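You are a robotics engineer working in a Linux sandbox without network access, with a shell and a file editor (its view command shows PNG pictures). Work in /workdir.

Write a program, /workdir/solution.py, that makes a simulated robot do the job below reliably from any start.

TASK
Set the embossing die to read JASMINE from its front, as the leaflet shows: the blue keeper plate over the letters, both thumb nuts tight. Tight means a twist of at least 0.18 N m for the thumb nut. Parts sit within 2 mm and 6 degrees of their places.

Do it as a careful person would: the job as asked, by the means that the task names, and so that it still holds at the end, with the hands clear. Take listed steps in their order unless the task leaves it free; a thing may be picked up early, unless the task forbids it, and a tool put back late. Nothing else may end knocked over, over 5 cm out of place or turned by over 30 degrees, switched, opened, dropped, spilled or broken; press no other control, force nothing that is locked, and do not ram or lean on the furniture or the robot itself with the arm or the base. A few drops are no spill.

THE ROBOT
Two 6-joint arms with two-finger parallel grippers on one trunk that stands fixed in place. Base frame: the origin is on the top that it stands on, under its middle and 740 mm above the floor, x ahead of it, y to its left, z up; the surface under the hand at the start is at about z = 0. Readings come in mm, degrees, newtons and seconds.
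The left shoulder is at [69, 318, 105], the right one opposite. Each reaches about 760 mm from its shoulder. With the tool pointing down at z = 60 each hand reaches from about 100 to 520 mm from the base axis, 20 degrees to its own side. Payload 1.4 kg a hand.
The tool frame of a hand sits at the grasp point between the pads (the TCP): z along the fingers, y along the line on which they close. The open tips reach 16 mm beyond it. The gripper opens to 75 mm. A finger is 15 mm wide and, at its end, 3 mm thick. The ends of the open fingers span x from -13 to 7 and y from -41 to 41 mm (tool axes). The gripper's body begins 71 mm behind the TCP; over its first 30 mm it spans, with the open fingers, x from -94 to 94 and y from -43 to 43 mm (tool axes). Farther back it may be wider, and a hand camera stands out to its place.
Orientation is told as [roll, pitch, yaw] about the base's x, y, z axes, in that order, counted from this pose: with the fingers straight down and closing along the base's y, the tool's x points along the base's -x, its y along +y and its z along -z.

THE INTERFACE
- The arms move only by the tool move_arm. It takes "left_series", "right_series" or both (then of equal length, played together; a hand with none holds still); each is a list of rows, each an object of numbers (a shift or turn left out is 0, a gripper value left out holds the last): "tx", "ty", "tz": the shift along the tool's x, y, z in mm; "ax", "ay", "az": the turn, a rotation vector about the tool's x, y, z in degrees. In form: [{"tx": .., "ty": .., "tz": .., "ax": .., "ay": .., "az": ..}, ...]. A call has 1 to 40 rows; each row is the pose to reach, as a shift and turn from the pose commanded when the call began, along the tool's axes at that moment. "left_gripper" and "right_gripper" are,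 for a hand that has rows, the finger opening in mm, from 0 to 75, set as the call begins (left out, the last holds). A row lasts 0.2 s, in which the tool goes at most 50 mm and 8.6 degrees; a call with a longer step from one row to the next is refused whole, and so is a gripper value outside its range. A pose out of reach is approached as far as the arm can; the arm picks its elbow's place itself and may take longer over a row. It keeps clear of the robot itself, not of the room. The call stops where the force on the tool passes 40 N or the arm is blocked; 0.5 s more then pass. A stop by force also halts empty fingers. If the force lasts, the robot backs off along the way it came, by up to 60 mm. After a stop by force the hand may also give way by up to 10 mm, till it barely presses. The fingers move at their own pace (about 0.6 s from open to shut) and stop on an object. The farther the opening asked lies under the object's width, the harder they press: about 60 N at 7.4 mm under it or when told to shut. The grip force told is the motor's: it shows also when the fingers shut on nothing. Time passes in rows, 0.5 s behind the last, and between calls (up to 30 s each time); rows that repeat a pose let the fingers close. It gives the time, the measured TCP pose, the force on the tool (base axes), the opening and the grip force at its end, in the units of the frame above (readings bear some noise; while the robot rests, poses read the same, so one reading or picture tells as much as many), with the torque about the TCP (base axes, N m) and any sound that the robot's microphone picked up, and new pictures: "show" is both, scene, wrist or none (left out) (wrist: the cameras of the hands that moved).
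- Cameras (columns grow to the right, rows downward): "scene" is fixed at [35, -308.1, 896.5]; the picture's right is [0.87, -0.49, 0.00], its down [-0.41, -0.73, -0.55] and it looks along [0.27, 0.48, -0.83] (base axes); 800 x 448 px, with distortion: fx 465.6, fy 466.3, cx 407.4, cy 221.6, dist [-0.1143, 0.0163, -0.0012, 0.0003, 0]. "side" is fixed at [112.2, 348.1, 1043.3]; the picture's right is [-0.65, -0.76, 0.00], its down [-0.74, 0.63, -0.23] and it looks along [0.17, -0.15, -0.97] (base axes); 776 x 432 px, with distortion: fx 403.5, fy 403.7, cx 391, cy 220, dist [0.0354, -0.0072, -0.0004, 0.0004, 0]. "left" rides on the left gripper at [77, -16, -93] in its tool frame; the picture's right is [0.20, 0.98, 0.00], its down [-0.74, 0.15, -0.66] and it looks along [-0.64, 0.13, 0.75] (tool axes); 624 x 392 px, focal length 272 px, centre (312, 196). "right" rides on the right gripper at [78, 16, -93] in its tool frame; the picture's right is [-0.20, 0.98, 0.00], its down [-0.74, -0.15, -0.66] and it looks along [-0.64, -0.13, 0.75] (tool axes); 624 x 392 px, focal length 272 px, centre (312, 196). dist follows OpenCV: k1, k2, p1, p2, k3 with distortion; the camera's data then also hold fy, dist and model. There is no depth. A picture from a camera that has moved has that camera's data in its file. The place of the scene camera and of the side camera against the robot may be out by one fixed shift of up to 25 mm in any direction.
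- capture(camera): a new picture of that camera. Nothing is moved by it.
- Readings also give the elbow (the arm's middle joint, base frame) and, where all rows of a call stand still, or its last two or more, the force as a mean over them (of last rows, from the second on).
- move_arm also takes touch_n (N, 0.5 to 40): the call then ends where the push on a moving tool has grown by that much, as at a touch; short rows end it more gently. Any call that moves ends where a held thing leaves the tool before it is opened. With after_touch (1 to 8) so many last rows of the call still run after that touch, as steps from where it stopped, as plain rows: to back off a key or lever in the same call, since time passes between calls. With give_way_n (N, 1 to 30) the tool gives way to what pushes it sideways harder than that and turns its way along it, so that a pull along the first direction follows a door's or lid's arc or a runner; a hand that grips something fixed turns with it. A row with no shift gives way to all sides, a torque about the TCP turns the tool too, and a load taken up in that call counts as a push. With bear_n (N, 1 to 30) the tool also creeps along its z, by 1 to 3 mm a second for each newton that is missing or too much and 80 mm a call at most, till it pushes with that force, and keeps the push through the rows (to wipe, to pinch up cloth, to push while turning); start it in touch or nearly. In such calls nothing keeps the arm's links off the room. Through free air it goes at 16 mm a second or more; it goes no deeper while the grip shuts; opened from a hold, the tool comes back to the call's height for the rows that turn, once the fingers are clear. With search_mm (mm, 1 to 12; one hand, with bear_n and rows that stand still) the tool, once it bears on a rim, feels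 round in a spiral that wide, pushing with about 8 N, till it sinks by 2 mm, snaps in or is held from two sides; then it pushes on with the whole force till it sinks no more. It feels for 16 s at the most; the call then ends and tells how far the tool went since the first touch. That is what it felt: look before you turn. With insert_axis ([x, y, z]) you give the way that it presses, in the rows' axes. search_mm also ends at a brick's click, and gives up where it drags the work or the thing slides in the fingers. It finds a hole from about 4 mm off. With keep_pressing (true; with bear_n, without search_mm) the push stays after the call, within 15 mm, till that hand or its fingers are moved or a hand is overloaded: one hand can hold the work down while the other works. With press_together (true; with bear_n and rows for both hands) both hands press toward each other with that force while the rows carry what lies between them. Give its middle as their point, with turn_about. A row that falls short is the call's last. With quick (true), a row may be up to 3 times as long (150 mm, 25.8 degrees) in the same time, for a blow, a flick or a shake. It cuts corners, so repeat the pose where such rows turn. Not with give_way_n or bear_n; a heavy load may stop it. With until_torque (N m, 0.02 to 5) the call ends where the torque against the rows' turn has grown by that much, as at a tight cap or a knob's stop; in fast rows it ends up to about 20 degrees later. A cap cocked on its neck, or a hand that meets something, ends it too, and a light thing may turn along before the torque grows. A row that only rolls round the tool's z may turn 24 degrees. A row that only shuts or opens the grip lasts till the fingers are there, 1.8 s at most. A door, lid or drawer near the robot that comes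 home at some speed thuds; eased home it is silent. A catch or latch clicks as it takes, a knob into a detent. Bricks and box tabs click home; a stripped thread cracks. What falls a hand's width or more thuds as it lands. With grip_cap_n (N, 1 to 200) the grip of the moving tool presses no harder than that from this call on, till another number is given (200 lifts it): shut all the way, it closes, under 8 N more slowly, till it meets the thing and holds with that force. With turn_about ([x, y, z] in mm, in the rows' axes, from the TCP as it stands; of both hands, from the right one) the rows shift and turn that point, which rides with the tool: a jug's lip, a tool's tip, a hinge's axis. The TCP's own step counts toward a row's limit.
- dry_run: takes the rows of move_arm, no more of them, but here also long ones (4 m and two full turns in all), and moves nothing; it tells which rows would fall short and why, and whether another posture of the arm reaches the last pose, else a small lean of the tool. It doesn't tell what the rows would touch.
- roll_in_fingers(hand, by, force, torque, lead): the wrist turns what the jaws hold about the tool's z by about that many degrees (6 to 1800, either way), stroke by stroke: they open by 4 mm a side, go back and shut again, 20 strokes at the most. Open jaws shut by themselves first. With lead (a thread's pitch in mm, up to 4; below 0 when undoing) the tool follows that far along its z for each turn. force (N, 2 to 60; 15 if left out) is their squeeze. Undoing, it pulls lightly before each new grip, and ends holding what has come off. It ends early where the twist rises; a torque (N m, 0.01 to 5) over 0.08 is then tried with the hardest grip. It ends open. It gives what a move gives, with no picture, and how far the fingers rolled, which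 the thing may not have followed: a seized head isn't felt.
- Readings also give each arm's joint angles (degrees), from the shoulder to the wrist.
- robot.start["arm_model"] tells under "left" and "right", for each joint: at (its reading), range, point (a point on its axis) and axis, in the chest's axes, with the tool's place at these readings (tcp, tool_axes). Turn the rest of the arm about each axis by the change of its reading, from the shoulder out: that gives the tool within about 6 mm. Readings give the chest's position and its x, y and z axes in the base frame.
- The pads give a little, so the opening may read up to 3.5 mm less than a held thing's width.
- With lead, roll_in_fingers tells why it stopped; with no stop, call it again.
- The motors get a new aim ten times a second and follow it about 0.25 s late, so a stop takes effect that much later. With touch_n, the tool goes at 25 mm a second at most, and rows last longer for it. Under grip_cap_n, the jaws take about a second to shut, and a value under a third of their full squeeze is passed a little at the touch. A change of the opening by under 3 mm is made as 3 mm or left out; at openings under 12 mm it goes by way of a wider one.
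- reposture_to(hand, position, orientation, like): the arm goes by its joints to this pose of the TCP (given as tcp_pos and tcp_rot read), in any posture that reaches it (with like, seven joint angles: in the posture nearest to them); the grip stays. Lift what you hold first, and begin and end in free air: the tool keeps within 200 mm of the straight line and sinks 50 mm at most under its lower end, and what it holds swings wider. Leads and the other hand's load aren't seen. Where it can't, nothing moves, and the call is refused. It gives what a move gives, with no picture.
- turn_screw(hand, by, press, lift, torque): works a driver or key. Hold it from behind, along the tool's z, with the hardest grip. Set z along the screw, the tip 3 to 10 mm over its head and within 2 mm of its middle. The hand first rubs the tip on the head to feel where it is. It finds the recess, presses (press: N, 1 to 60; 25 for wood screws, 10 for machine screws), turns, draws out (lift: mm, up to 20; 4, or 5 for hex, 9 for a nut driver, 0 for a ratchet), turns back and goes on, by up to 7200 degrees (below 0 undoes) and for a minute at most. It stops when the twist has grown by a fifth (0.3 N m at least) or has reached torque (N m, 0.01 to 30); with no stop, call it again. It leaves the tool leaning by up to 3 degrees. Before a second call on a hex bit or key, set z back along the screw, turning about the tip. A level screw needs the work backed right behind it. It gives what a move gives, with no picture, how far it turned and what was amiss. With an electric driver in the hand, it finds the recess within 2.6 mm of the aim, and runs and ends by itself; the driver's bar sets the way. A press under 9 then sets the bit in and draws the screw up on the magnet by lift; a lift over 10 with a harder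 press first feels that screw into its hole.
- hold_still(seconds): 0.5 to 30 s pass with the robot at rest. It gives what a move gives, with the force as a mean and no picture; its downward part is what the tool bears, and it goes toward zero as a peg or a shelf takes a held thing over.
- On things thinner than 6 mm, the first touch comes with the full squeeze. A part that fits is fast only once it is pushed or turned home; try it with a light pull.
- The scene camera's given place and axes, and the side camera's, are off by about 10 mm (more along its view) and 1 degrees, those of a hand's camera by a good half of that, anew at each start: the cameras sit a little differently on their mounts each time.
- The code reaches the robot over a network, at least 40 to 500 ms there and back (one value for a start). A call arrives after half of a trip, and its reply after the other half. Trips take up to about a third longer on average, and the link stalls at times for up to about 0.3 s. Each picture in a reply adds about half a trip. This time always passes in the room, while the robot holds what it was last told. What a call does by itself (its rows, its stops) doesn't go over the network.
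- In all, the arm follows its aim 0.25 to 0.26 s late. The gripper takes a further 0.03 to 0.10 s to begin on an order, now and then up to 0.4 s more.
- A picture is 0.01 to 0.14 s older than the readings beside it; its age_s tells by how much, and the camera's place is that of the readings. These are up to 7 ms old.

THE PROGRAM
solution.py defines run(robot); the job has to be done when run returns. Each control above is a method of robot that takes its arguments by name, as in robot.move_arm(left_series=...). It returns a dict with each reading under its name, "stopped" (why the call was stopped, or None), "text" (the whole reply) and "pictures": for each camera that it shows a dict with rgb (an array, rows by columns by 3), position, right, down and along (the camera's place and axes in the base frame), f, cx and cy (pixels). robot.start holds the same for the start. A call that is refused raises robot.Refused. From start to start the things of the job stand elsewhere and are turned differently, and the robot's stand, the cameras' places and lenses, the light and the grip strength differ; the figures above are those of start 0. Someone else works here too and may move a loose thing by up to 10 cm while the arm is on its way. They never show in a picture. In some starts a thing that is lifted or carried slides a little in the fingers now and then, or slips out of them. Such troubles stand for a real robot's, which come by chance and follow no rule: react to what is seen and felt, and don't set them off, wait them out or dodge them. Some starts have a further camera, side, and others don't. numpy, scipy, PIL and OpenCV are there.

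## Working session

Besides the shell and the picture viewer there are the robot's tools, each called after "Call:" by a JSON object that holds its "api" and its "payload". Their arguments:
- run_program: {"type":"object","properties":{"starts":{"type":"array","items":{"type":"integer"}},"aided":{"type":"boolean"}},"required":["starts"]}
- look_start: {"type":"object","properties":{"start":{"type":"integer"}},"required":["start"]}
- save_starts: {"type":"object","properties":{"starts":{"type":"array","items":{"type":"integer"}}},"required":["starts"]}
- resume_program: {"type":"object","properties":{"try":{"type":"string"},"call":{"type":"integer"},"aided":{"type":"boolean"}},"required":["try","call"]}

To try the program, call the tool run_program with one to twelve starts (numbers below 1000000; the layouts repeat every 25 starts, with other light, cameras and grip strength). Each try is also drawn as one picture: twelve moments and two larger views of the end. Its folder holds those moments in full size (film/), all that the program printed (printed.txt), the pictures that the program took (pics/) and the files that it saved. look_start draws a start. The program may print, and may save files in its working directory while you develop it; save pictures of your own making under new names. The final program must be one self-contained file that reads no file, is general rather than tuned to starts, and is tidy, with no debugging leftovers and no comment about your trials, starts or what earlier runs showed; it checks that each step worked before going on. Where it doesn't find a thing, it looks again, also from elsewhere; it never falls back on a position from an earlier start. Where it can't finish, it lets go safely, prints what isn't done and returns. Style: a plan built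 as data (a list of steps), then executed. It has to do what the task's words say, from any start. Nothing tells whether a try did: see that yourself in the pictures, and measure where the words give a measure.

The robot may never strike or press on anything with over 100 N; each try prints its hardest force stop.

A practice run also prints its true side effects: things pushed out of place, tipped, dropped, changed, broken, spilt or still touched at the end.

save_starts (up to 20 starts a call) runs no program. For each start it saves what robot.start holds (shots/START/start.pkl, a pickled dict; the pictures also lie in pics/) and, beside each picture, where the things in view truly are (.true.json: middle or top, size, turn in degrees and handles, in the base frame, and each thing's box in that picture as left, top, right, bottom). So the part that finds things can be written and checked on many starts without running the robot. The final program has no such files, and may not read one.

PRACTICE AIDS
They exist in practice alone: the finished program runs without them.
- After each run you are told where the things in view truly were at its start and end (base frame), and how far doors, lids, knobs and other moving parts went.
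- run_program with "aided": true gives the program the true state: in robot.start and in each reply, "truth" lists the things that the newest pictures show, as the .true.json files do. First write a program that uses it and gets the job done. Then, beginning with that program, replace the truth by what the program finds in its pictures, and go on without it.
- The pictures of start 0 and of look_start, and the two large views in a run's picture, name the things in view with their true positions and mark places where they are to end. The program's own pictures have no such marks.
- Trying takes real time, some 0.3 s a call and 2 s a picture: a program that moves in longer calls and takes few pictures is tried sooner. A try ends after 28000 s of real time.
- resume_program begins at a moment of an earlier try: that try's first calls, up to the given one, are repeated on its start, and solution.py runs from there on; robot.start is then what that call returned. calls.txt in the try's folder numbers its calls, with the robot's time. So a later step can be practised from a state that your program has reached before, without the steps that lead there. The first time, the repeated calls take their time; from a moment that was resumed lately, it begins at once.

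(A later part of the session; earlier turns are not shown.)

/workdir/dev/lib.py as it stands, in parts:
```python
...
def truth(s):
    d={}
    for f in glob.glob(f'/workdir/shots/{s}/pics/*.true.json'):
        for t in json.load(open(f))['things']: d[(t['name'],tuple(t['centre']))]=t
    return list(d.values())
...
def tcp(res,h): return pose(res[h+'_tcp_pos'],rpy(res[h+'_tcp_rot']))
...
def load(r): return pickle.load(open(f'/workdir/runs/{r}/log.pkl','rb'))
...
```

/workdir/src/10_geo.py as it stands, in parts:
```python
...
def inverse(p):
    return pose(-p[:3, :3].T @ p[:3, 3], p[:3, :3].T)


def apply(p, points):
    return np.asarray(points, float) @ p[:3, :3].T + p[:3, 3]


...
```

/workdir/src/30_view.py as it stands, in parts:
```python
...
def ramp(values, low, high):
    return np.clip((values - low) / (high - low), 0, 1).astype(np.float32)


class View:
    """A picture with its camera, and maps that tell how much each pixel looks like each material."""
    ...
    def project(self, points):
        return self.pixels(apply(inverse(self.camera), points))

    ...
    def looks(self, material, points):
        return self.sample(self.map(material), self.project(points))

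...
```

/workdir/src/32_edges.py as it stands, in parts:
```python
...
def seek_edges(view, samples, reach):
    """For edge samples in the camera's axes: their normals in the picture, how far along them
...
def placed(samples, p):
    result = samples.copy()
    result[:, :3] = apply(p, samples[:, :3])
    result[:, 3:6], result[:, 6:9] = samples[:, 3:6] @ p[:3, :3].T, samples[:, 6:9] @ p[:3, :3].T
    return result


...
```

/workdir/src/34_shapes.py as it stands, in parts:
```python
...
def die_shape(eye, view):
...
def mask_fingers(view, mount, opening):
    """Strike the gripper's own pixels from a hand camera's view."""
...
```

```bash
cd /workdir; cat src/34_shapes.py dev/lib.py dev/kin.py dev/h.py; cat solution.py
```

```text
# ---------------------------------------------------------------- the shapes of the parts and of the fingers

# The die: origin in the middle of its top, x from the first pocket to the last, its front at -y.
DIE_TOP, DIE_HALF = 22.0, (124.0, 32.0)
POCKETS, POCKET_HALF, POCKET_DEPTH = [20.0 * k for k in range(-3, 4)], (8.5, 12.5), 9.0
STUDS, STUD_RADIUS, STUD_HEIGHT = (-104.0, 104.0), 4.0, 26.0


def die_boxes():
    (length, width), (a, b) = DIE_HALF, POCKET_HALF
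    walls = [-length] + [x + s * a for x in POCKETS for s in (-1, 1)] + [length]
    return ([(-length, length, -width, width, -DIE_TOP, -POCKET_DEPTH)]
            + [(-length, length, y0, y1, -POCKET_DEPTH - 1, 0) for y0, y1 in ((-width, -b), (b, width))]
            + [(x0, x1, -b - 1, b + 1, -POCKET_DEPTH - 1, 0) for x0, x1 in zip(walls[::2], walls[1::2])])


def die_shape(eye, view):
    (length, width), (a, b) = DIE_HALF, POCKET_HALF
    parts = []
    for k, side in enumerate([(0, -1, 0), (1, 0, 0), (0, 1, 0), (-1, 0, 0)]):
        corners = [(-length, -width), (length, -width), (length, width), (-length, width)]
        (x0, y0), (x1, y1) = corners[k], corners[(k + 1) % 4]
        facing = np.dot(side, eye - (x0, y0, 0)) > 0
        parts.append(edge((x0, y0, 0), (x1, y1, 0), side, ANY if facing else GREEN, 3.0))
        if facing and side[0] == 0:
            parts.append(edge((x0, y0, -DIE_TOP), (x1, y1, -DIE_TOP), side, ANY, 4.0, 0.5))
    for x in POCKETS:
        parts += [rectangle(x - a, x + a, -b, b, 0, 1), rectangle(x - a, x + a, -b, b, -POCKET_DEPTH, -1, weight=0.5)]
    samples = np.vstack(parts)
    posts = [(x - 5, x + 5, -5, 5, 0, STUD_HEIGHT + 1) for x in STUDS]
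    samples = samples[~behind_boxes(samples[:, :3], eye, die_boxes() + posts)]
    return np.vstack([samples] + [flanks(x, STUD_RADIUS, 4, STUD_HEIGHT - 1, eye, 1, ANY) for x in STUDS])


# A finger: tool axes, y counted outward from its pad.
FINGER_OUTER = np.array([(6.64, 2.81, 14.13), (6.87, 5.53, -2.5), (7.54, 6.8, -12.32), (8.39, 22.75, -52.81)])
FINGER_BACK = np.array([(1.06, 0, 16.45), (-4.84, 0, 16.2), (-17.47, 0, 2.12), (-38.35, 1.29, -21.89),
                        (-53.33, 2.24, -38.79)])
FINGER_FRONT = np.array([(7.13, 0, 14.15), (8.11, 0.08, -0.23), (0.79, 1.27, -29.58), (0.38, 2.69, -58.04)])
FINGER_TIP = np.array([5.91, 1.0, 16.23])


def finger_shape(eye, view):
    parts = []
    for side in (-1, 1):
        inner = FINGER_BACK if side * eye[1] < view.opening / 2 else FINGER_FRONT
        samples = np.vstack([edge(a, b, (0, way, 0), step=2.0) for line, way in ((FINGER_OUTER, 1), (inner, -1))
                             for a, b in zip(line, line[1:])] + [[*FINGER_TIP, 0, 1, 0, -0.6, 0, 0.8, LIGHT, 3]])
        samples[:, 1] += view.opening / 2
        samples[:, [1, 4, 7]] *= side
        parts.append(samples)
    return np.vstack(parts)


def mask_fingers(view, mount, opening):
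    """Strike the gripper's own pixels from a hand camera's view."""
    base = [(x, y, -66) for x in (9, -90) for y in (2, 24)]
    finger = np.vstack([FINGER_OUTER, FINGER_BACK, FINGER_FRONT, FINGER_TIP, base]) + (0, opening / 2, 0)
    body = [(x, y, z) for x in (-94, 14) for y in (-50, 50) for z in (-64, -95)]
    covered = np.zeros(view.clear.shape, np.uint8)
    for points in (finger, finger * (1, -1, 1), body):
        hull = cv2.convexHull(np.rint(view.pixels(apply(inverse(mount), points))).astype(np.int32))
        cv2.fillConvexPoly(covered, hull, 1)
    view.clear = 1 - cv2.dilate(covered, np.ones((7, 7), np.uint8)).astype(np.float32)
    view.clear[[0, 1, -2, -1]] = view.clear[:, [0, 1, -2, -1]] = 0


def find_mount(views, told):
    """The hand camera's true place on the tool, from the outline of the fingers."""
    across, along = np.arange(-22, 23, 1.5), np.arange(-30, 31, 3)
    shifts = np.stack(np.meshgrid(across, across, along), -1).reshape(-1, 3)
    score = 0
    for view in views[:2]:
        samples = placed(finger_shape(told[:3, 3], view)[::2], inverse(told))
        light = np.log(view.soft.mean(2) + 10)
        outside, inside = (view.sample(light, view.pixels(samples[:, :3] + s * samples[:, 6:9] + shifts[:, None]))
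                           for s in (1.5, -1.5))
        score = score + np.clip(outside - inside, -0.5, 0.5).sum(1)
    for view in views:
        view.camera = told
    lever = np.eye(6)
    lever[:3, 3:] = np.radians(np.cross(np.eye(3), told[:3, 3]).T)
    prior = lever.T @ np.diag(1 / np.array([10, 10, 10, 0.6, 0.6, 0.6]) ** 2) @ lever
    result = fit(views, finger_shape, pose(told[:3, :3] @ shifts[np.argmax(score)]), prior, (7, 6, 5, 4, 3, 2, 2))
    return inverse(result.pose) @ told, result.share


import glob,pickle,json,sys,time
for _f in sorted(glob.glob('/workdir/src/*.py')): exec(compile(open(_f).read(),_f,'exec'))
np.set_printoptions(precision=2,suppress=True,linewidth=170)
def truth(s):
    d={}
    for f in glob.glob(f'/workdir/shots/{s}/pics/*.true.json'):
        for t in json.load(open(f))['things']: d[(t['name'],tuple(t['centre']))]=t
    return list(d.values())
def start(s): return pickle.load(open(f'/workdir/shots/{s}/start.pkl','rb'))
def rpy(r): return Rotation.from_euler('xyz',r,degrees=True).as_matrix()@TOOL_DOWN
def tcp(res,h): return pose(res[h+'_tcp_pos'],rpy(res[h+'_tcp_rot']))
def nominal(h):
    s=1 if h=='left' else -1
    R=np.array([[0.2036*s,0.979,0],[-0.7388,0.1536*s,-0.6563],[-0.6425,0.1338*s,0.7545]]).T
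    return pose((77.5,-16*s,-92.8),Rotation.from_matrix(R).as_matrix())
def load(r): return pickle.load(open(f'/workdir/runs/{r}/log.pkl','rb'))
def draw(v,items,sc=1.5,gam=.7,box=None):
    x0,y0,x1,y1=box or (0,0,v.rgb.shape[1],v.rgb.shape[0])
    im=v.rgb*(.6+.4*v.clear[...,None])
    im=(255*(cv2.resize(im[y0:y1,x0:x1,::-1],None,fx=sc,fy=sc,interpolation=cv2.INTER_CUBIC).clip(0,255)/255)**gam).astype(np.uint8)
    for k,(shape,P) in enumerate(items):
        S=shape(apply(inverse(P),v.camera[:3,3]),v)
        for u in v.project(apply(P,S[:,:3])): 
            u=np.rint(((u-(x0,y0))+.5)*sc-.5).astype(int)
            if 0<=u[0]<im.shape[1]-1 and 0<=u[1]<im.shape[0]-1: im[u[1]:u[1]+1+(sc>2),u[0]:u[0]+1+(sc>2)]=[(0,0,255),(0,255,0),(255,0,255)][k%3]
    return im
def sheet(ims,cols,name='/workdir/dev/m.png'):
    h=max(i.shape[0] for i in ims);w=max(i.shape[1] for i in ims)
    ims=[np.pad(i,((0,h-i.shape[0]),(0,w-i.shape[1]),(0,0))) for i in ims]
    while len(ims)%cols:ims.append(ims[0]*0)
    cv2.imwrite(name,np.vstack([np.hstack(ims[i:i+cols]) for i in range(0,len(ims),cols)]))
import numpy as np
from scipy.spatial.transform import Rotation as Rot
R0=np.diag([-1.,1,-1])
def rpy2R(r): return Rot.from_euler('xyz',r,degrees=True).as_matrix()@R0
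def R2rpy(R): return Rot.from_matrix(R@R0).as_euler('xyz',degrees=True)
def rv(v): return Rot.from_rotvec(np.radians(np.asarray(v,float))).as_matrix()
def logR(R): return np.degrees(Rot.from_matrix(R).as_rotvec())
def T(R,p):
    M=np.eye(4);M[:3,:3]=R;M[:3,3]=p;return M
def inv(M): return T(M[:3,:3].T,-M[:3,:3].T@M[:3,3])
SIDE={'left':1,'right':-1}
LIM=np.array([[-148,173],[-88,118],[2,175],[-88,88],[2,178],[-118,118.]])
def q6(q): return np.array([q[0],q[1],q[3],q[4],q[5],q[6]],float)
def q7(q): return [float(x) for x in (q[0],q[1],0,q[2],q[3],q[4],q[5])]
def chain(h):
    s=SIDE[h]
    P=np.array([[60,300*s,64],[80,300*s,105],[80,300*s,369],[325,300*s,429],[399,300*s,429],[434.3,300*s,429.]])
    A=np.array([[0,0,-s],[0,1,0],[0,1,0],[0,1,0],[0,0,s],[-s,0,0.]])
    return P,A,T(np.array([[0,0,1],[0,1,0],[-1,0,0.]]),[565.3,300*s,385])
Q0=np.array([0,0,90,0,90,0.])
def fk(h,q,frames=False):
    P,A,E=chain(h);M=np.eye(4);F=[]
    for i in range(6):
        R=rv(A[i]*(q[i]-Q0[i]));M=M@T(R,P[i]-R@P[i]);F.append(M)
    return (M@E,F) if frames else M@E
def ik(h,M):
    s=SIDE[h];R=M[:3,:3];z=R[:,2];x=R[:,0]
    w=M[:3,3]-166.3*z-44*x-np.array([60,300*s,105])
    az=np.arctan2(w[1],w[0]);er=np.array([np.cos(az),np.sin(az),0]);et=np.array([-er[1],er[0],0])
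    yaw=np.arcsin(np.clip(z@et,-1,1));pit=np.arctan2(-z[2],z@er)
    r=np.hypot(w[0],w[1])-20-74*np.cos(pit);hh=w[2]+74*np.sin(pit)
    L1,L2=264.,np.hypot(245,60);b=np.arctan2(60,245);d=np.hypot(r,hh)
    c=(d*d-L1*L1-L2*L2)/(2*L1*L2)
    if abs(c)>1: return None
    e=np.arccos(c)
    q2=np.arctan2(r,hh)-np.arctan2(L2*np.sin(e),L1+L2*np.cos(e))
    q3=e+b
    q4=pit-(q2+q3-np.pi/2)
    up=np.sin(pit)*er+np.array([0,0,np.cos(pit)])
    side=np.cross(up,z)
    roll=np.arctan2(x@side,-x@up)
    return np.degrees([-s*az,q2,q3,q4,np.pi/2+s*yaw,-s*roll])
def margin(q): return -99 if q is None else np.min(np.minimum(q-LIM[:,0],LIM[:,1]-q))
if __name__=='__main__':
    np.set_printoptions(precision=2,suppress=True,linewidth=150)
    import pickle
    st=pickle.load(open('shots/0/start.pkl','rb'))
    for h in SIDE:
        q=q6(st[h+'_joint angles']);M=fk(h,q);print(M[:3,3],R2rpy(M[:3,:3]),st[h+'_tcp_pos'],st[h+'_tcp_rot'],q,ik(h,M))
        q=np.array([20,30,60,40,70,50.]);print(ik(h,fk(h,q)))
    for z in (20,50,80,120):
      for yaw in (0,45,90):
        out=[]
        for tilt in (0,10,20,30,45,60):
            best=0
            for r in range(200,800,4):
                M=T(rv([0,-tilt,0])@rv([0,0,yaw])@R0,[60+r,300,z])
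                if margin(ik('left',M))>2: best=r
            out.append(best)
        print(z,yaw,out)
import sys,pickle,numpy as np
sys.path.insert(0,'/workdir/dev')
from kin import *
np.set_printoptions(precision=2,suppress=True,linewidth=170)
class H:
    def __init__(s,robot):
        s.r=robot;s.last=robot.start;s.log=[];s.cmd={}
    def note(s,tag,res,**kw):
        if 'left_tcp_pos' in res: s.last=res
        s.log.append(dict(tag=tag,res={k:v for k,v in res.items() if k!='arm_model'},**kw));return res
    def pose(s,h): return T(rpy2R(s.last[h+'_tcp_rot']),s.last[h+'_tcp_pos'])
    def q(s,h): return q6(s.last[h+'_joint angles'])
    def repost(s,h,M,tag='rp'):
        q=ik(h,M)
        res=s.r.reposture_to(hand=h,position=[float(x) for x in M[:3,3]],orientation=[float(x) for x in R2rpy(M[:3,:3])],like=q7(q))
        s.cmd[h]=M;return s.note(tag,res,cmd=M,hand=h)
    def rows(s,h,Ms):
        out=[]
        for M in Ms:
            D=inv(s.cmd[h])@M;a=logR(D[:3,:3])
            out.append(dict(zip(('tx','ty','tz','ax','ay','az'),map(float,np.r_[D[:3,3],a]))))
        return out
    def line(s,A,B,mm=30,deg=7,n=None):
        a=logR(A[:3,:3].T@B[:3,:3]);d=B[:3,3]-A[:3,3]
        n=n or max(1,int(np.ceil(max(np.linalg.norm(d)/mm,np.linalg.norm(a)/deg))))
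        return [T(A[:3,:3]@rv(a*k/n),A[:3,3]+d*k/n) for k in range(1,n+1)]
    def path(s,h,Ms,tag='mv',grip=None,**kw):
        a={h+'_series':s.rows(h,Ms)}
        if grip is not None:a[h+'_gripper']=grip
        res=s.r.move_arm(**a,**kw);s.cmd[h]=Ms[-1]
        if res['stopped']:print('STOP',tag,res['stopped'])
        return s.note(tag,res,cmd=Ms[-1],hand=h)
    def go(s,h,M,tag='mv',mm=30,deg=7,hold=0,**kw):
        Ms=s.line(s.cmd[h],M,mm,deg)+[M]*hold
        while len(Ms)>40: s.path(h,Ms[:40]);Ms=Ms[40:]
        return s.path(h,Ms,tag,**kw)
    def cap(s,c,tag='cap'): return s.note(tag,s.r.capture(camera=c),cam=c)
    def err(s,h):
        P=s.pose(h);C=s.cmd[h];return np.r_[P[:3,3]-C[:3,3],logR(P[:3,:3]@C[:3,:3].T)]
    def save(s): pickle.dump(s.log,open('log.pkl','wb'))
def pose(p,yaw=0,tilt=0,az=0):
    ax=rv([0,0,az])@np.array([0,-1.,0])
    return T(rv(ax*tilt)@rv([0,0,yaw])@R0,p)
def jgo(g,h,M,tag='mv',hold=0,**kw):
    qa,qb=ik(h,g.cmd[h]),ik(h,M);n=1
    while True:
        Ms=[fk(h,qa+(qb-qa)*k/n) for k in range(n+1)]
        if max(max(np.linalg.norm(a[:3,3]-b[:3,3])/35,np.linalg.norm(logR(a[:3,:3].T@b[:3,:3]))/8) for a,b in zip(Ms,Ms[1:]))<=1:break
        n+=1
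    Ms=Ms[1:]+[M]*hold
    while len(Ms)>40: g.path(h,Ms[:40]);Ms=Ms[40:]
    return g.path(h,Ms,tag,**kw)
import sys,os,time
sys.path.insert(0,'/workdir/dev')
from h import *
def run(robot):
    g=H(robot);t0=time.time()
    try:
        for h in SIDE: g.repost(h,g.pose(h))
        L,Rr='left','right'
        jgo(g,L,pose([260,400,200],yaw=0,tilt=10))
        for nm,p,yaw in (('blk',[351,364,62],18),('blk',[351,364,62],-72),('blk',[351,364,62],-30),('blk',[404,382,62],70),('blk',[321,456,62],-50),('blk',[359,519,70],18),('blk',[320,520,70],18),('blk',[380,430,70],18)):
            jgo(g,L,pose(p,yaw=yaw),nm,hold=2,show='wrist')
        jgo(g,L,pose([300,380,160],yaw=0))
        for nm,p,yaw,tilt in (('nut',[191,-146,40],45,0),('nut',[200,-137,36],45,35),('plate',[440,-240,60],80,0),('plate',[440,-240,60],10,0),('plate',[450,-146,70],80,10)):
            jgo(g,Rr,pose([p[0],p[1],110],yaw=yaw,tilt=tilt,az=yaw))
            jgo(g,Rr,pose(p,yaw=yaw,tilt=tilt,az=yaw),nm,hold=2,show='wrist')
            jgo(g,Rr,pose([p[0],p[1],110],yaw=yaw,tilt=tilt,az=yaw))
        jgo(g,Rr,pose([380,-20,150],yaw=45,tilt=40,az=45))
        for k,(yaw,grip) in enumerate(((135,75),(135,0),(45,75),(45,0))):
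            M=pose([400,40,170 if yaw==45 else 120],yaw=yaw,tilt=80,az=45);print(ik(Rr,M))
            jgo(g,Rr,M,grip=grip,hold=3)
            N=pose([440,-10,300],yaw=-50,tilt=12,az=-50) if 0 else pose([335,75,290],yaw=-55,tilt=0)
            best=None
            for tilt in range(-10,50,5):
                N=pose([345,45,275],yaw=-55,tilt=tilt,az=-45)
                if margin(ik(L,N))>1:break
            print(tilt,ik(L,N))
            jgo(g,L,N,'body',hold=2,show='wrist')
            g.cap('side','bodyside')
    finally: g.save()
```

View /workdir/start0/pics/000_scene.png

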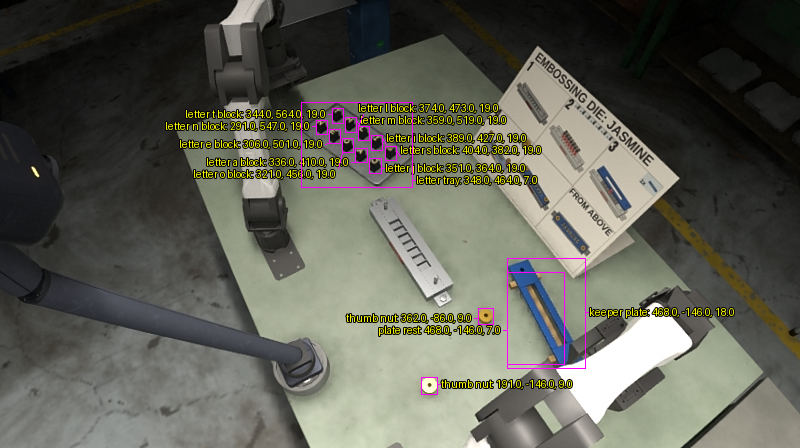

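```bash
cd /workdir; cat dev/t5.py dev/t6.py dev/mont.py dev/crop.py dev/t3.py; ls runs/006_start0/pics; python3 -c "
exec(open('dev/lib.py').read())
for t in truth(0): print(t)
"
```

```text
import lib
from lib import *
import kin
from scipy.optimize import least_squares
D=pickle.load(open('dies.pkl','rb'))
ref={0:flat(312,128,22,-90),7:flat(517,-51,22,0),6:flat(304,237,22,-135)}
good=[]
for s,h,l,m,P,sh,I in D:
    if (s,h)==(6,'right'):continue
    d=(inverse(ref[s])@P)[0,3];k=round(d/20)
    v=View(l['res']['pictures'][h],tcp(l['res'],h)@m);mask_fingers(v,m,75)
    f=fit([v],die_shape,P@pose((-20*k,0,0)),(15,15,15,4,4,4),(4,3,2,2))
    if f.share>.58:good.append((s,h,l,m,f,v))
print(len(good))
# offsets of edge groups
def groups(S):
    x,y,z=np.abs(S[:,0]),np.abs(S[:,1]),S[:,2];tx=np.abs(S[:,3])>.9;ty=np.abs(S[:,4])>.9;tz=np.abs(S[:,5])>.9
    sx,sy=np.sign(S[:,0]),np.sign(S[:,1]);O=0*x;pc=np.round(S[:,0]/20)*20;px=np.sign(S[:,0]-pc);inp=(x<70)&(y<13)
    G={'W':((y>30)&tx,[O,sy,O]),'L':((x>120)&ty,[sx,O,O]),'H':(z<-20,[O,O,O-1]),'a':(inp&ty,[px,O,O]),'b':(inp&tx,[O,sy,O]),'dp':(inp&(z<-5),[O,O,O-1]),
       'stud':(tz,[sx,O,O]),'sr':(tz,S[:,6:9].T),'abot':(inp&ty&(z<-5),[px,O,O]),'ztop':(inp&(z>-1)&ty,[O,O,O-1])}
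    return list(G),[np.array(d).T*m[:,None] for m,d in G.values()]
for it in range(2):
  H=0;g=0
  for s,h,l,m,f,v in good:
    S=die_shape(apply(inverse(f.pose),v.camera[:3,3]),v);S=S[v.looks('clear',apply(f.pose,S[:,:3]))>.99]
    at,n,d,pl=seek_edges(v,placed(S,inverse(v.camera)@f.pose),2.5);w=ramp(pl,.012,.06)/(1+(d/1.)**2)
    names,G=groups(S);P=S[:,:3]
    dirs=G+[np.tile(a,(len(P),1)) for a in np.eye(3)]+[np.cross(a,P)*np.pi/180 for a in np.eye(3)]
    J=np.stack([((v.project(apply(f.pose,P+.01*a))-at)*n).sum(1)*100 for a in dirs],1);K=len(G)
    A=J.T@(J*w[:,None]);b=J.T@(w*d);X=A[:K,K:]@np.linalg.inv(A[K:,K:]+1e-6*np.eye(6));H=H+A[:K,:K]-X@A[K:,:K];g=g+b[:K]-X@b[K:]
  print(dict(zip(names,np.round(np.linalg.solve(H,g),2).tolist())));break
pickle.dump([(s,h,l,m,f.pose,f.information) for s,h,l,m,f,v in good],open('dies2.pkl','wb'))
from lib import *
import kin
from scipy.optimize import least_squares
D=pickle.load(open('dies2.pkl','rb'))
def torque(h,q):
    E,F=kin.fk(h,q,True);P,A,_=kin.chain(h);s=kin.SIDE[h]
    coms=[(1,(80,300*s,240),1.4),(2,(200,300*s,420),1.0),(3,(370,300*s,440),.45),(4,(410,300*s,429),.4),(5,(480,300*s,420),.7)]
    t=np.zeros(6)
    for k,c,m in coms:
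        c=apply(F[k],c)
        for j in range(k+1): t[j]+=np.cross(c-apply(F[j],P[j]),[0,0,-9.81e-3*m])@(F[j][:3,:3]@A[j])
    return t
for s in(0,7,6):
  for h in('left','right'):
    G=[d for d in D if d[:2]==(s,h)]
    if not G:continue
    Q=[kin.ik(h,tcp(d[2]['res'],h)) for d in G];Tq=[torque(h,q) for q in Q];E=[kin.ik(h,d[2]['cmd'])-q for d,q in zip(G,Q)]
    obs=[inverse(tcp(d[2]['res'],h))@d[4] for d in G]
    for name,use in(('off',(0,)),('off+tool',(0,1)),('off+sag',(0,2)),('off+tool+sag',(0,1,2)),('+gain',(0,1,2,3)),('+lash',(0,1,2,4)),('+base',(0,1,2,5))):
        def res(x,raw=False):
            die=flat(x[0],x[1],22,x[2]);p=[x[3+6*k:9+6*k]*(k in use) for k in range(6)];r=[]
            for q,t,e,o,d in zip(Q,Tq,E,obs,G):
                M=nudge(p[5]*[1,1,1,.1,.1,.1])@kin.fk(h,q+p[0]+p[2]*t+p[3]*(q-[30,30,70,60,90,0])/57+p[4]*np.tanh(e/.3))@nudge(p[1])
                at=pose(np.clip(apply(inverse(o),(0,0,0)),-80,80)*[1,0,0])
                r.append(gap(die@at,M@o@at))
            r=np.array(r)
            return r if raw else np.r_[(r/[.4,.4,.5,.25,.25,.15]).ravel(),x[3:9]/3,x[9:15]/[1.5,1.5,1.5,1,1,1],x[15:21]/[.1,.2,.3,1,1,1],x[21:27]/1,x[27:33]/.3,x[33:39]/5]
        P=G[0][4];r=least_squares(res,np.r_[P[:2,3],yaw_of(P),np.zeros(36)],loss='soft_l1')
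        print(s,h,len(G),f'{name:13s}',res(r.x,True).std(0),*[np.round(r.x[3+6*k:9+6*k],1) for k in use])
import sys,cv2,numpy as np
out,cols,sc=sys.argv[1],int(sys.argv[2]),float(sys.argv[3]);ims=[]
for f in sys.argv[4:]:
    im=cv2.imread(f);im=cv2.resize(im,(int(624*sc),int(392*sc)),interpolation=cv2.INTER_CUBIC);cv2.putText(im,f.split('/')[-1][:-4],(4,14),0,.5,(0,255,255),1);ims.append(im)
while len(ims)%cols:ims.append(ims[0]*0)
cv2.imwrite(out,np.vstack([np.hstack(ims[i:i+cols]) for i in range(0,len(ims),cols)]))
import sys,cv2,numpy as np
# out scale gamma rot(0/1) file x0 y0 x1 y1 ...
out,sc,gam,rot=sys.argv[1],float(sys.argv[2]),float(sys.argv[3]),int(sys.argv[4]);a=sys.argv[5:];ims=[]
for i in range(0,len(a),5):
    im=cv2.imread(a[i]);x0,y0,x1,y1=map(int,a[i+1:i+5]);im=cv2.resize(im[y0:y1,x0:x1],None,fx=sc,fy=sc,interpolation=cv2.INTER_CUBIC)
    im=(255*(im/255.)**gam).astype(np.uint8)
    ims.append(im[::-1,::-1] if rot else im)
W=max(i.shape[1] for i in ims)
cv2.imwrite(out,np.vstack([np.pad(i,((0,4),(0,W-i.shape[1]),(0,0))) for i in ims]))
from lib import *
out=[];ims=[]
for s,die in((0,flat(312,128,22,-90)),(7,flat(516,-46,22,0)),(6,flat(305,234,22,-135))):
    log=load(f'005_start{s}')
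    for h in('left','right'):
        E=[l for l in log if l['tag']=='die_'+h]
        if (s,h)==(6,'right'):E=E[2:]
        vs=[]
        for l in E[:6]:
            v=View(l['res']['pictures'][h]);v.opening=75;vs.append(v)
        mount,sh=find_mount(vs,nominal(h));print(s,h,sh,gap(nominal(h),mount))
        for l in E:
            R=tcp(l['res'],h);v=View(l['res']['pictures'][h],R@mount);mask_fingers(v,mount,75)
            best=None
            c=search(v,PATTERNS['die'],die[:2,3],40,2,yaw_of(die)+np.arange(-6,7,2))[0]
            for dx in(0,-6,6,-12,12,-20,20,-28,28):
              for dz in (0,-8,8):
                f=fit([v],die_shape,flat(c[1],c[2],22+dz,c[3])@pose((dx,0,0)),(15,15,15,4,4,4),(12,10,8,7,5,3.5,2.5,2))
                if best is None or f.share>best.share:best=f
              if best.share>.72:break
            for dx in(-20,20):
                f=fit([v],die_shape,best.pose@pose((dx,0,0)),(15,15,15,4,4,4),(5,3.5,2.5,2))
                if f.share>best.share:best=f
            f=best;out.append((s,h,l,mount,f,v))
            print(f'{f.share:.2f} {f.count}',gap(die,f.pose))
            ims.append(draw(v,[(die_shape,f.pose)],1.45))
pickle.dump([(s,h,l,m,f.pose,f.share,f.information) for s,h,l,m,f,v in out],open('dies.pkl','wb'))
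sheet([ims[k] for k in(3,17,45,60)],2)
000_left.json
000_left.png
000_right.json
000_right.png
000_scene.json
000_scene.png
000_side.json
000_side.png
004_left.json
004_left.png
006_left.json
006_left.png
007_left.json
007_left.png
009_left.json
009_left.png
010_left.json
010_left.png
012_left.json
012_left.png
013_left.json
013_left.png
014_left.json
014_left.png
018_right.json
018_right.png
022_right.json
022_right.png
026_right.json
026_right.png
030_right.json
030_right.png
034_right.json
034_right.png
040_left.json
040_left.png
041_side.json
041_side.png
044_left.json
044_left.png
045_side.json
045_side.png
048_left.json
048_left.png
049_side.json
049_side.png
051_left.json
051_left.png
052_side.json
052_side.png
{'name': 'letter j block', 'centre': [351.0, 364.0, 19.0], 'size': [16.0, 24.0, 30.0], 'yaw': -72.0, 'tilt': 0, 'foot_top_z': [4.0, 34.0], 'box': [0, 189, 45, 224]}
{'name': 'letter a block', 'centre': [336.0, 410.0, 19.0], 'size': [16.0, 24.0, 30.0], 'yaw': -72.0, 'tilt': 0, 'foot_top_z': [4.0, 34.0], 'box': [40, 187, 89, 223]}
{'name': 'letter s block', 'centre': [404.0, 382.0, 19.0], 'size': [16.0, 24.0, 30.0], 'yaw': -72.0, 'tilt': 0, 'foot_top_z': [4.0, 34.0], 'box': [39, 226, 82, 258]}
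{'name': 'letter m block', 'centre': [359.0, 519.0, 19.0], 'size': [16.0, 24.0, 30.0], 'yaw': -72.0, 'tilt': 0, 'foot_top_z': [4.0, 34.0], 'box': [172, 222, 183, 230]}
{'name': 'letter i block', 'centre': [389.0, 427.0, 19.0], 'size': [16.0, 24.0, 30.0], 'yaw': -72.0, 'tilt': 0, 'foot_top_z': [4.0, 34.0], 'box': [80, 225, 119, 258]}
{'name': 'letter n block', 'centre': [291.0, 547.0, 19.0], 'size': [16.0, 24.0, 30.0], 'yaw': -72.0, 'tilt': 0, 'foot_top_z': [4.0, 34.0], 'box': [190, 180, 217, 212]}
{'name': 'letter e block', 'centre': [306.0, 501.0, 19.0], 'size': [16.0, 24.0, 30.0], 'yaw': -72.0, 'tilt': 0, 'foot_top_z': [4.0, 34.0], 'box': [138, 182, 177, 219]}
{'name': 'keeper plate', 'centre': [468.0, -146.0, 18.0], 'size': [248.0, 48.0, 8.0], 'yaw': -100.0, 'tilt': 0, 'foot_top_z': [14.0, 22.0]}
{'name': 'thumb nut', 'centre': [362.0, -86.0, 9.0], 'size': [29.0, 29.0, 18.0], 'yaw': 113.0, 'tilt': 0, 'foot_top_z': [0.0, 18.0]}
{'name': 'thumb nut', 'centre': [191.0, -146.0, 9.0], 'size': [29.0, 29.0, 18.0], 'yaw': 150.0, 'tilt': 0, 'foot_top_z': [0.0, 18.0]}
{'name': 'letter t block', 'centre': [344.0, 564.0, 19.0], 'size': [16.0, 24.0, 30.0], 'yaw': -72.0, 'tilt': 0, 'foot_top_z': [4.0, 34.0], 'box': [221, 220, 239, 254]}
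{'name': 'plate rest', 'centre': [468.0, -146.0, 7.0], 'size': [182.0, 72.0, 14.0], 'yaw': -100.0, 'tilt': 0, 'foot_top_z': [0.0, 14.0]}
{'name': 'letter o block', 'centre': [321.0, 456.0, 19.0], 'size': [16.0, 24.0, 30.0], 'yaw': -72.0, 'tilt': 0, 'foot_top_z': [4.0, 34.0], 'box': [88, 184, 132, 221]}
{'name': 'letter tray', 'centre': [348.0, 464.0, 7.0], 'size': [280.0, 135.0, 14.0], 'yaw': -72.0, 'tilt': 0, 'foot_top_z': [0.0, 14.0], 'box': [0, 152, 273, 260]}
{'name': 'letter l block', 'centre': [374.0, 473.0, 19.0], 'size': [16.0, 24.0, 30.0], 'yaw': -72.0, 'tilt': 0, 'foot_top_z': [4.0, 34.0], 'box': [123, 224, 158, 256]}
```

```bash
cd /workdir; P=runs/006_start0/pics; python3 dev/mont.py dev/m.png 3 1.0 $P/004_left.png $P/006_left.png $P/007_left.png $P/009_left.png $P/012_left.png $P/018_right.png $P/022_right.png $P/026_right.png $P/030_right.png
```

```text
(no output)
```

View /workdir/dev/m.png

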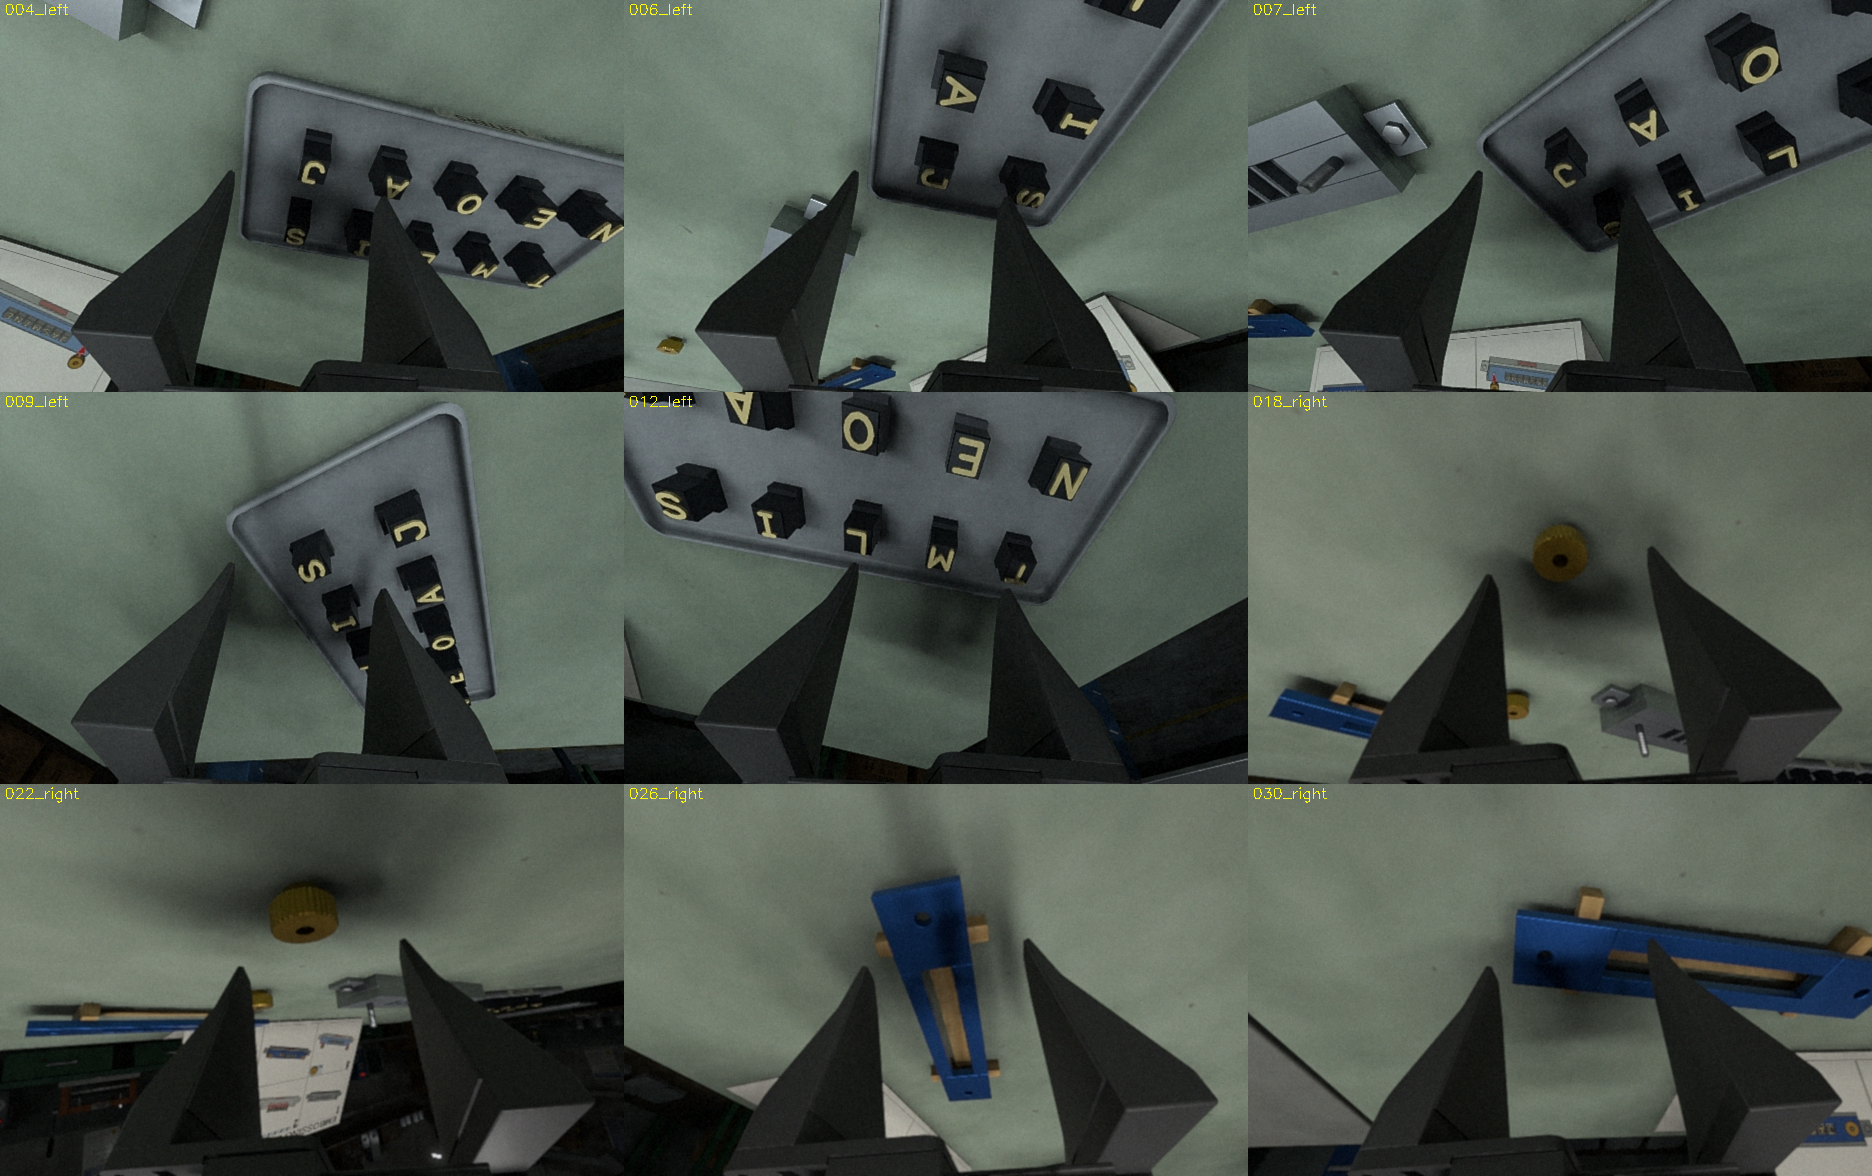

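```bash
cd /workdir; P=runs/006_start0/pics; python3 dev/crop.py dev/m.png 4 0.5 1 $P/012_left.png 0 0 480 200 $P/006_left.png 260 30 520 220; cat > dev/dims.py <<'E'
from lib import *
def dimfit(obs,make,x0,names,prior=2.0,iters=4,spread=(10,10,10,4,4,4)):
    """obs: list of [view,pose]; make(x)->shape"""
    x=np.array(x0,float)
    for it in range(iters):
        H=np.eye(len(x))/prior**2;g=(np.array(x0)-x)/prior**2;sh=[]
        for o in obs:
            v=o[0];f=fit([v],make(x),o[1],o[2] if len(o)>2 else spread,(4,3,2,2));o[1]=P0=f.pose;sh.append(f.share)
            eye=apply(inverse(P0),v.camera[:3,3]);S=make(x)(eye,v);G=[]
            for k in range(len(x)):
                for e in (1e-3,-1e-3,1e-5):
                    S2=make(x+e*np.eye(len(x))[k])(eye,v)
                    if S2.shape==S.shape and np.abs(S2-S).max()<.1:G.append((S2[:,:3]-S[:,:3])/e);break
                else:G.append(0*S[:,:3])
            keep=v.looks('clear',apply(P0,S[:,:3]))>.99;S=S[keep];G=[a[keep] for a in G]
            at,n,d,pl=seek_edges(v,placed(S,inverse(v.camera)@P0),2.5);w=S[:,10]*ramp(pl,.012,.06)/(1+(d/1.)**2)/.25
            P=S[:,:3];dirs=G+[np.tile(a,(len(P),1)) for a in np.eye(3)]+[np.cross(a,P)*np.pi/180 for a in np.eye(3)]
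            J=np.stack([((v.project(apply(P0,P+.01*a))-at)*n).sum(1)*100 for a in dirs],1);K=len(G)
            A=J.T@(J*w[:,None]);b=J.T@(w*d);X=A[:K,K:]@np.linalg.inv(A[K:,K:]+np.diag(1/np.array(o[2] if len(o)>2 else spread,float)**2));H=H+A[:K,:K]-X@A[K:,:K];g=g+b[:K]-X@b[K:]
        x=x+np.linalg.solve(H,g)
        print(it,f'{np.mean(sh):.2f}',dict(zip(names,np.round(x,2).tolist())))
    print('sd',np.sqrt(np.diag(np.linalg.inv(H))))
    return x
E
cat > dev/t7.py <<'E'
from dims import *
import lib
D=pickle.load(open('dies2.pkl','rb'));obs=[]
for s,h,l,m,P,I in D:
    v=View(l['res']['pictures'][h],tcp(l['res'],h)@m);mask_fingers(v,m,75);obs.append([v,P])
def make(x):
    def shape(eye,view):
        lib.DIE_HALF=(x[0],x[1]);lib.DIE_TOP=x[2];lib.POCKET_HALF=(x[3],x[4]);lib.POCKET_DEPTH=x[5];lib.STUDS=(-x[6],x[6]);lib.STUD_RADIUS=x[7]
        return lib.die_shape(eye,view)
    return shape
dimfit(obs[::2],make,[125,32,22.5,8.6,12.6,10,105,4],'L W H a b d stud r'.split())
E
cd dev; python3 t7.py
```

```text
0 0.80 {'L': 125.71, 'W': 32.01, 'H': 22.98, 'a': 8.78, 'b': 12.8, 'd': 10.14, 'stud': 105.7, 'r': 3.87}
1 0.84 {'L': 125.99, 'W': 32.03, 'H': 23.16, 'a': 8.86, 'b': 12.86, 'd': 10.25, 'stud': 105.94, 'r': 3.85}
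2 0.85 {'L': 126.1, 'W': 32.04, 'H': 23.2, 'a': 8.88, 'b': 12.88, 'd': 10.29, 'stud': 106.02, 'r': 3.85}
3 0.85 {'L': 126.12, 'W': 32.05, 'H': 23.2, 'a': 8.89, 'b': 12.88, 'd': 10.3, 'stud': 106.04, 'r': 3.85}
sd [0.04 0.02 0.06 0.01 0.01 0.02 0.03 0.01]
```

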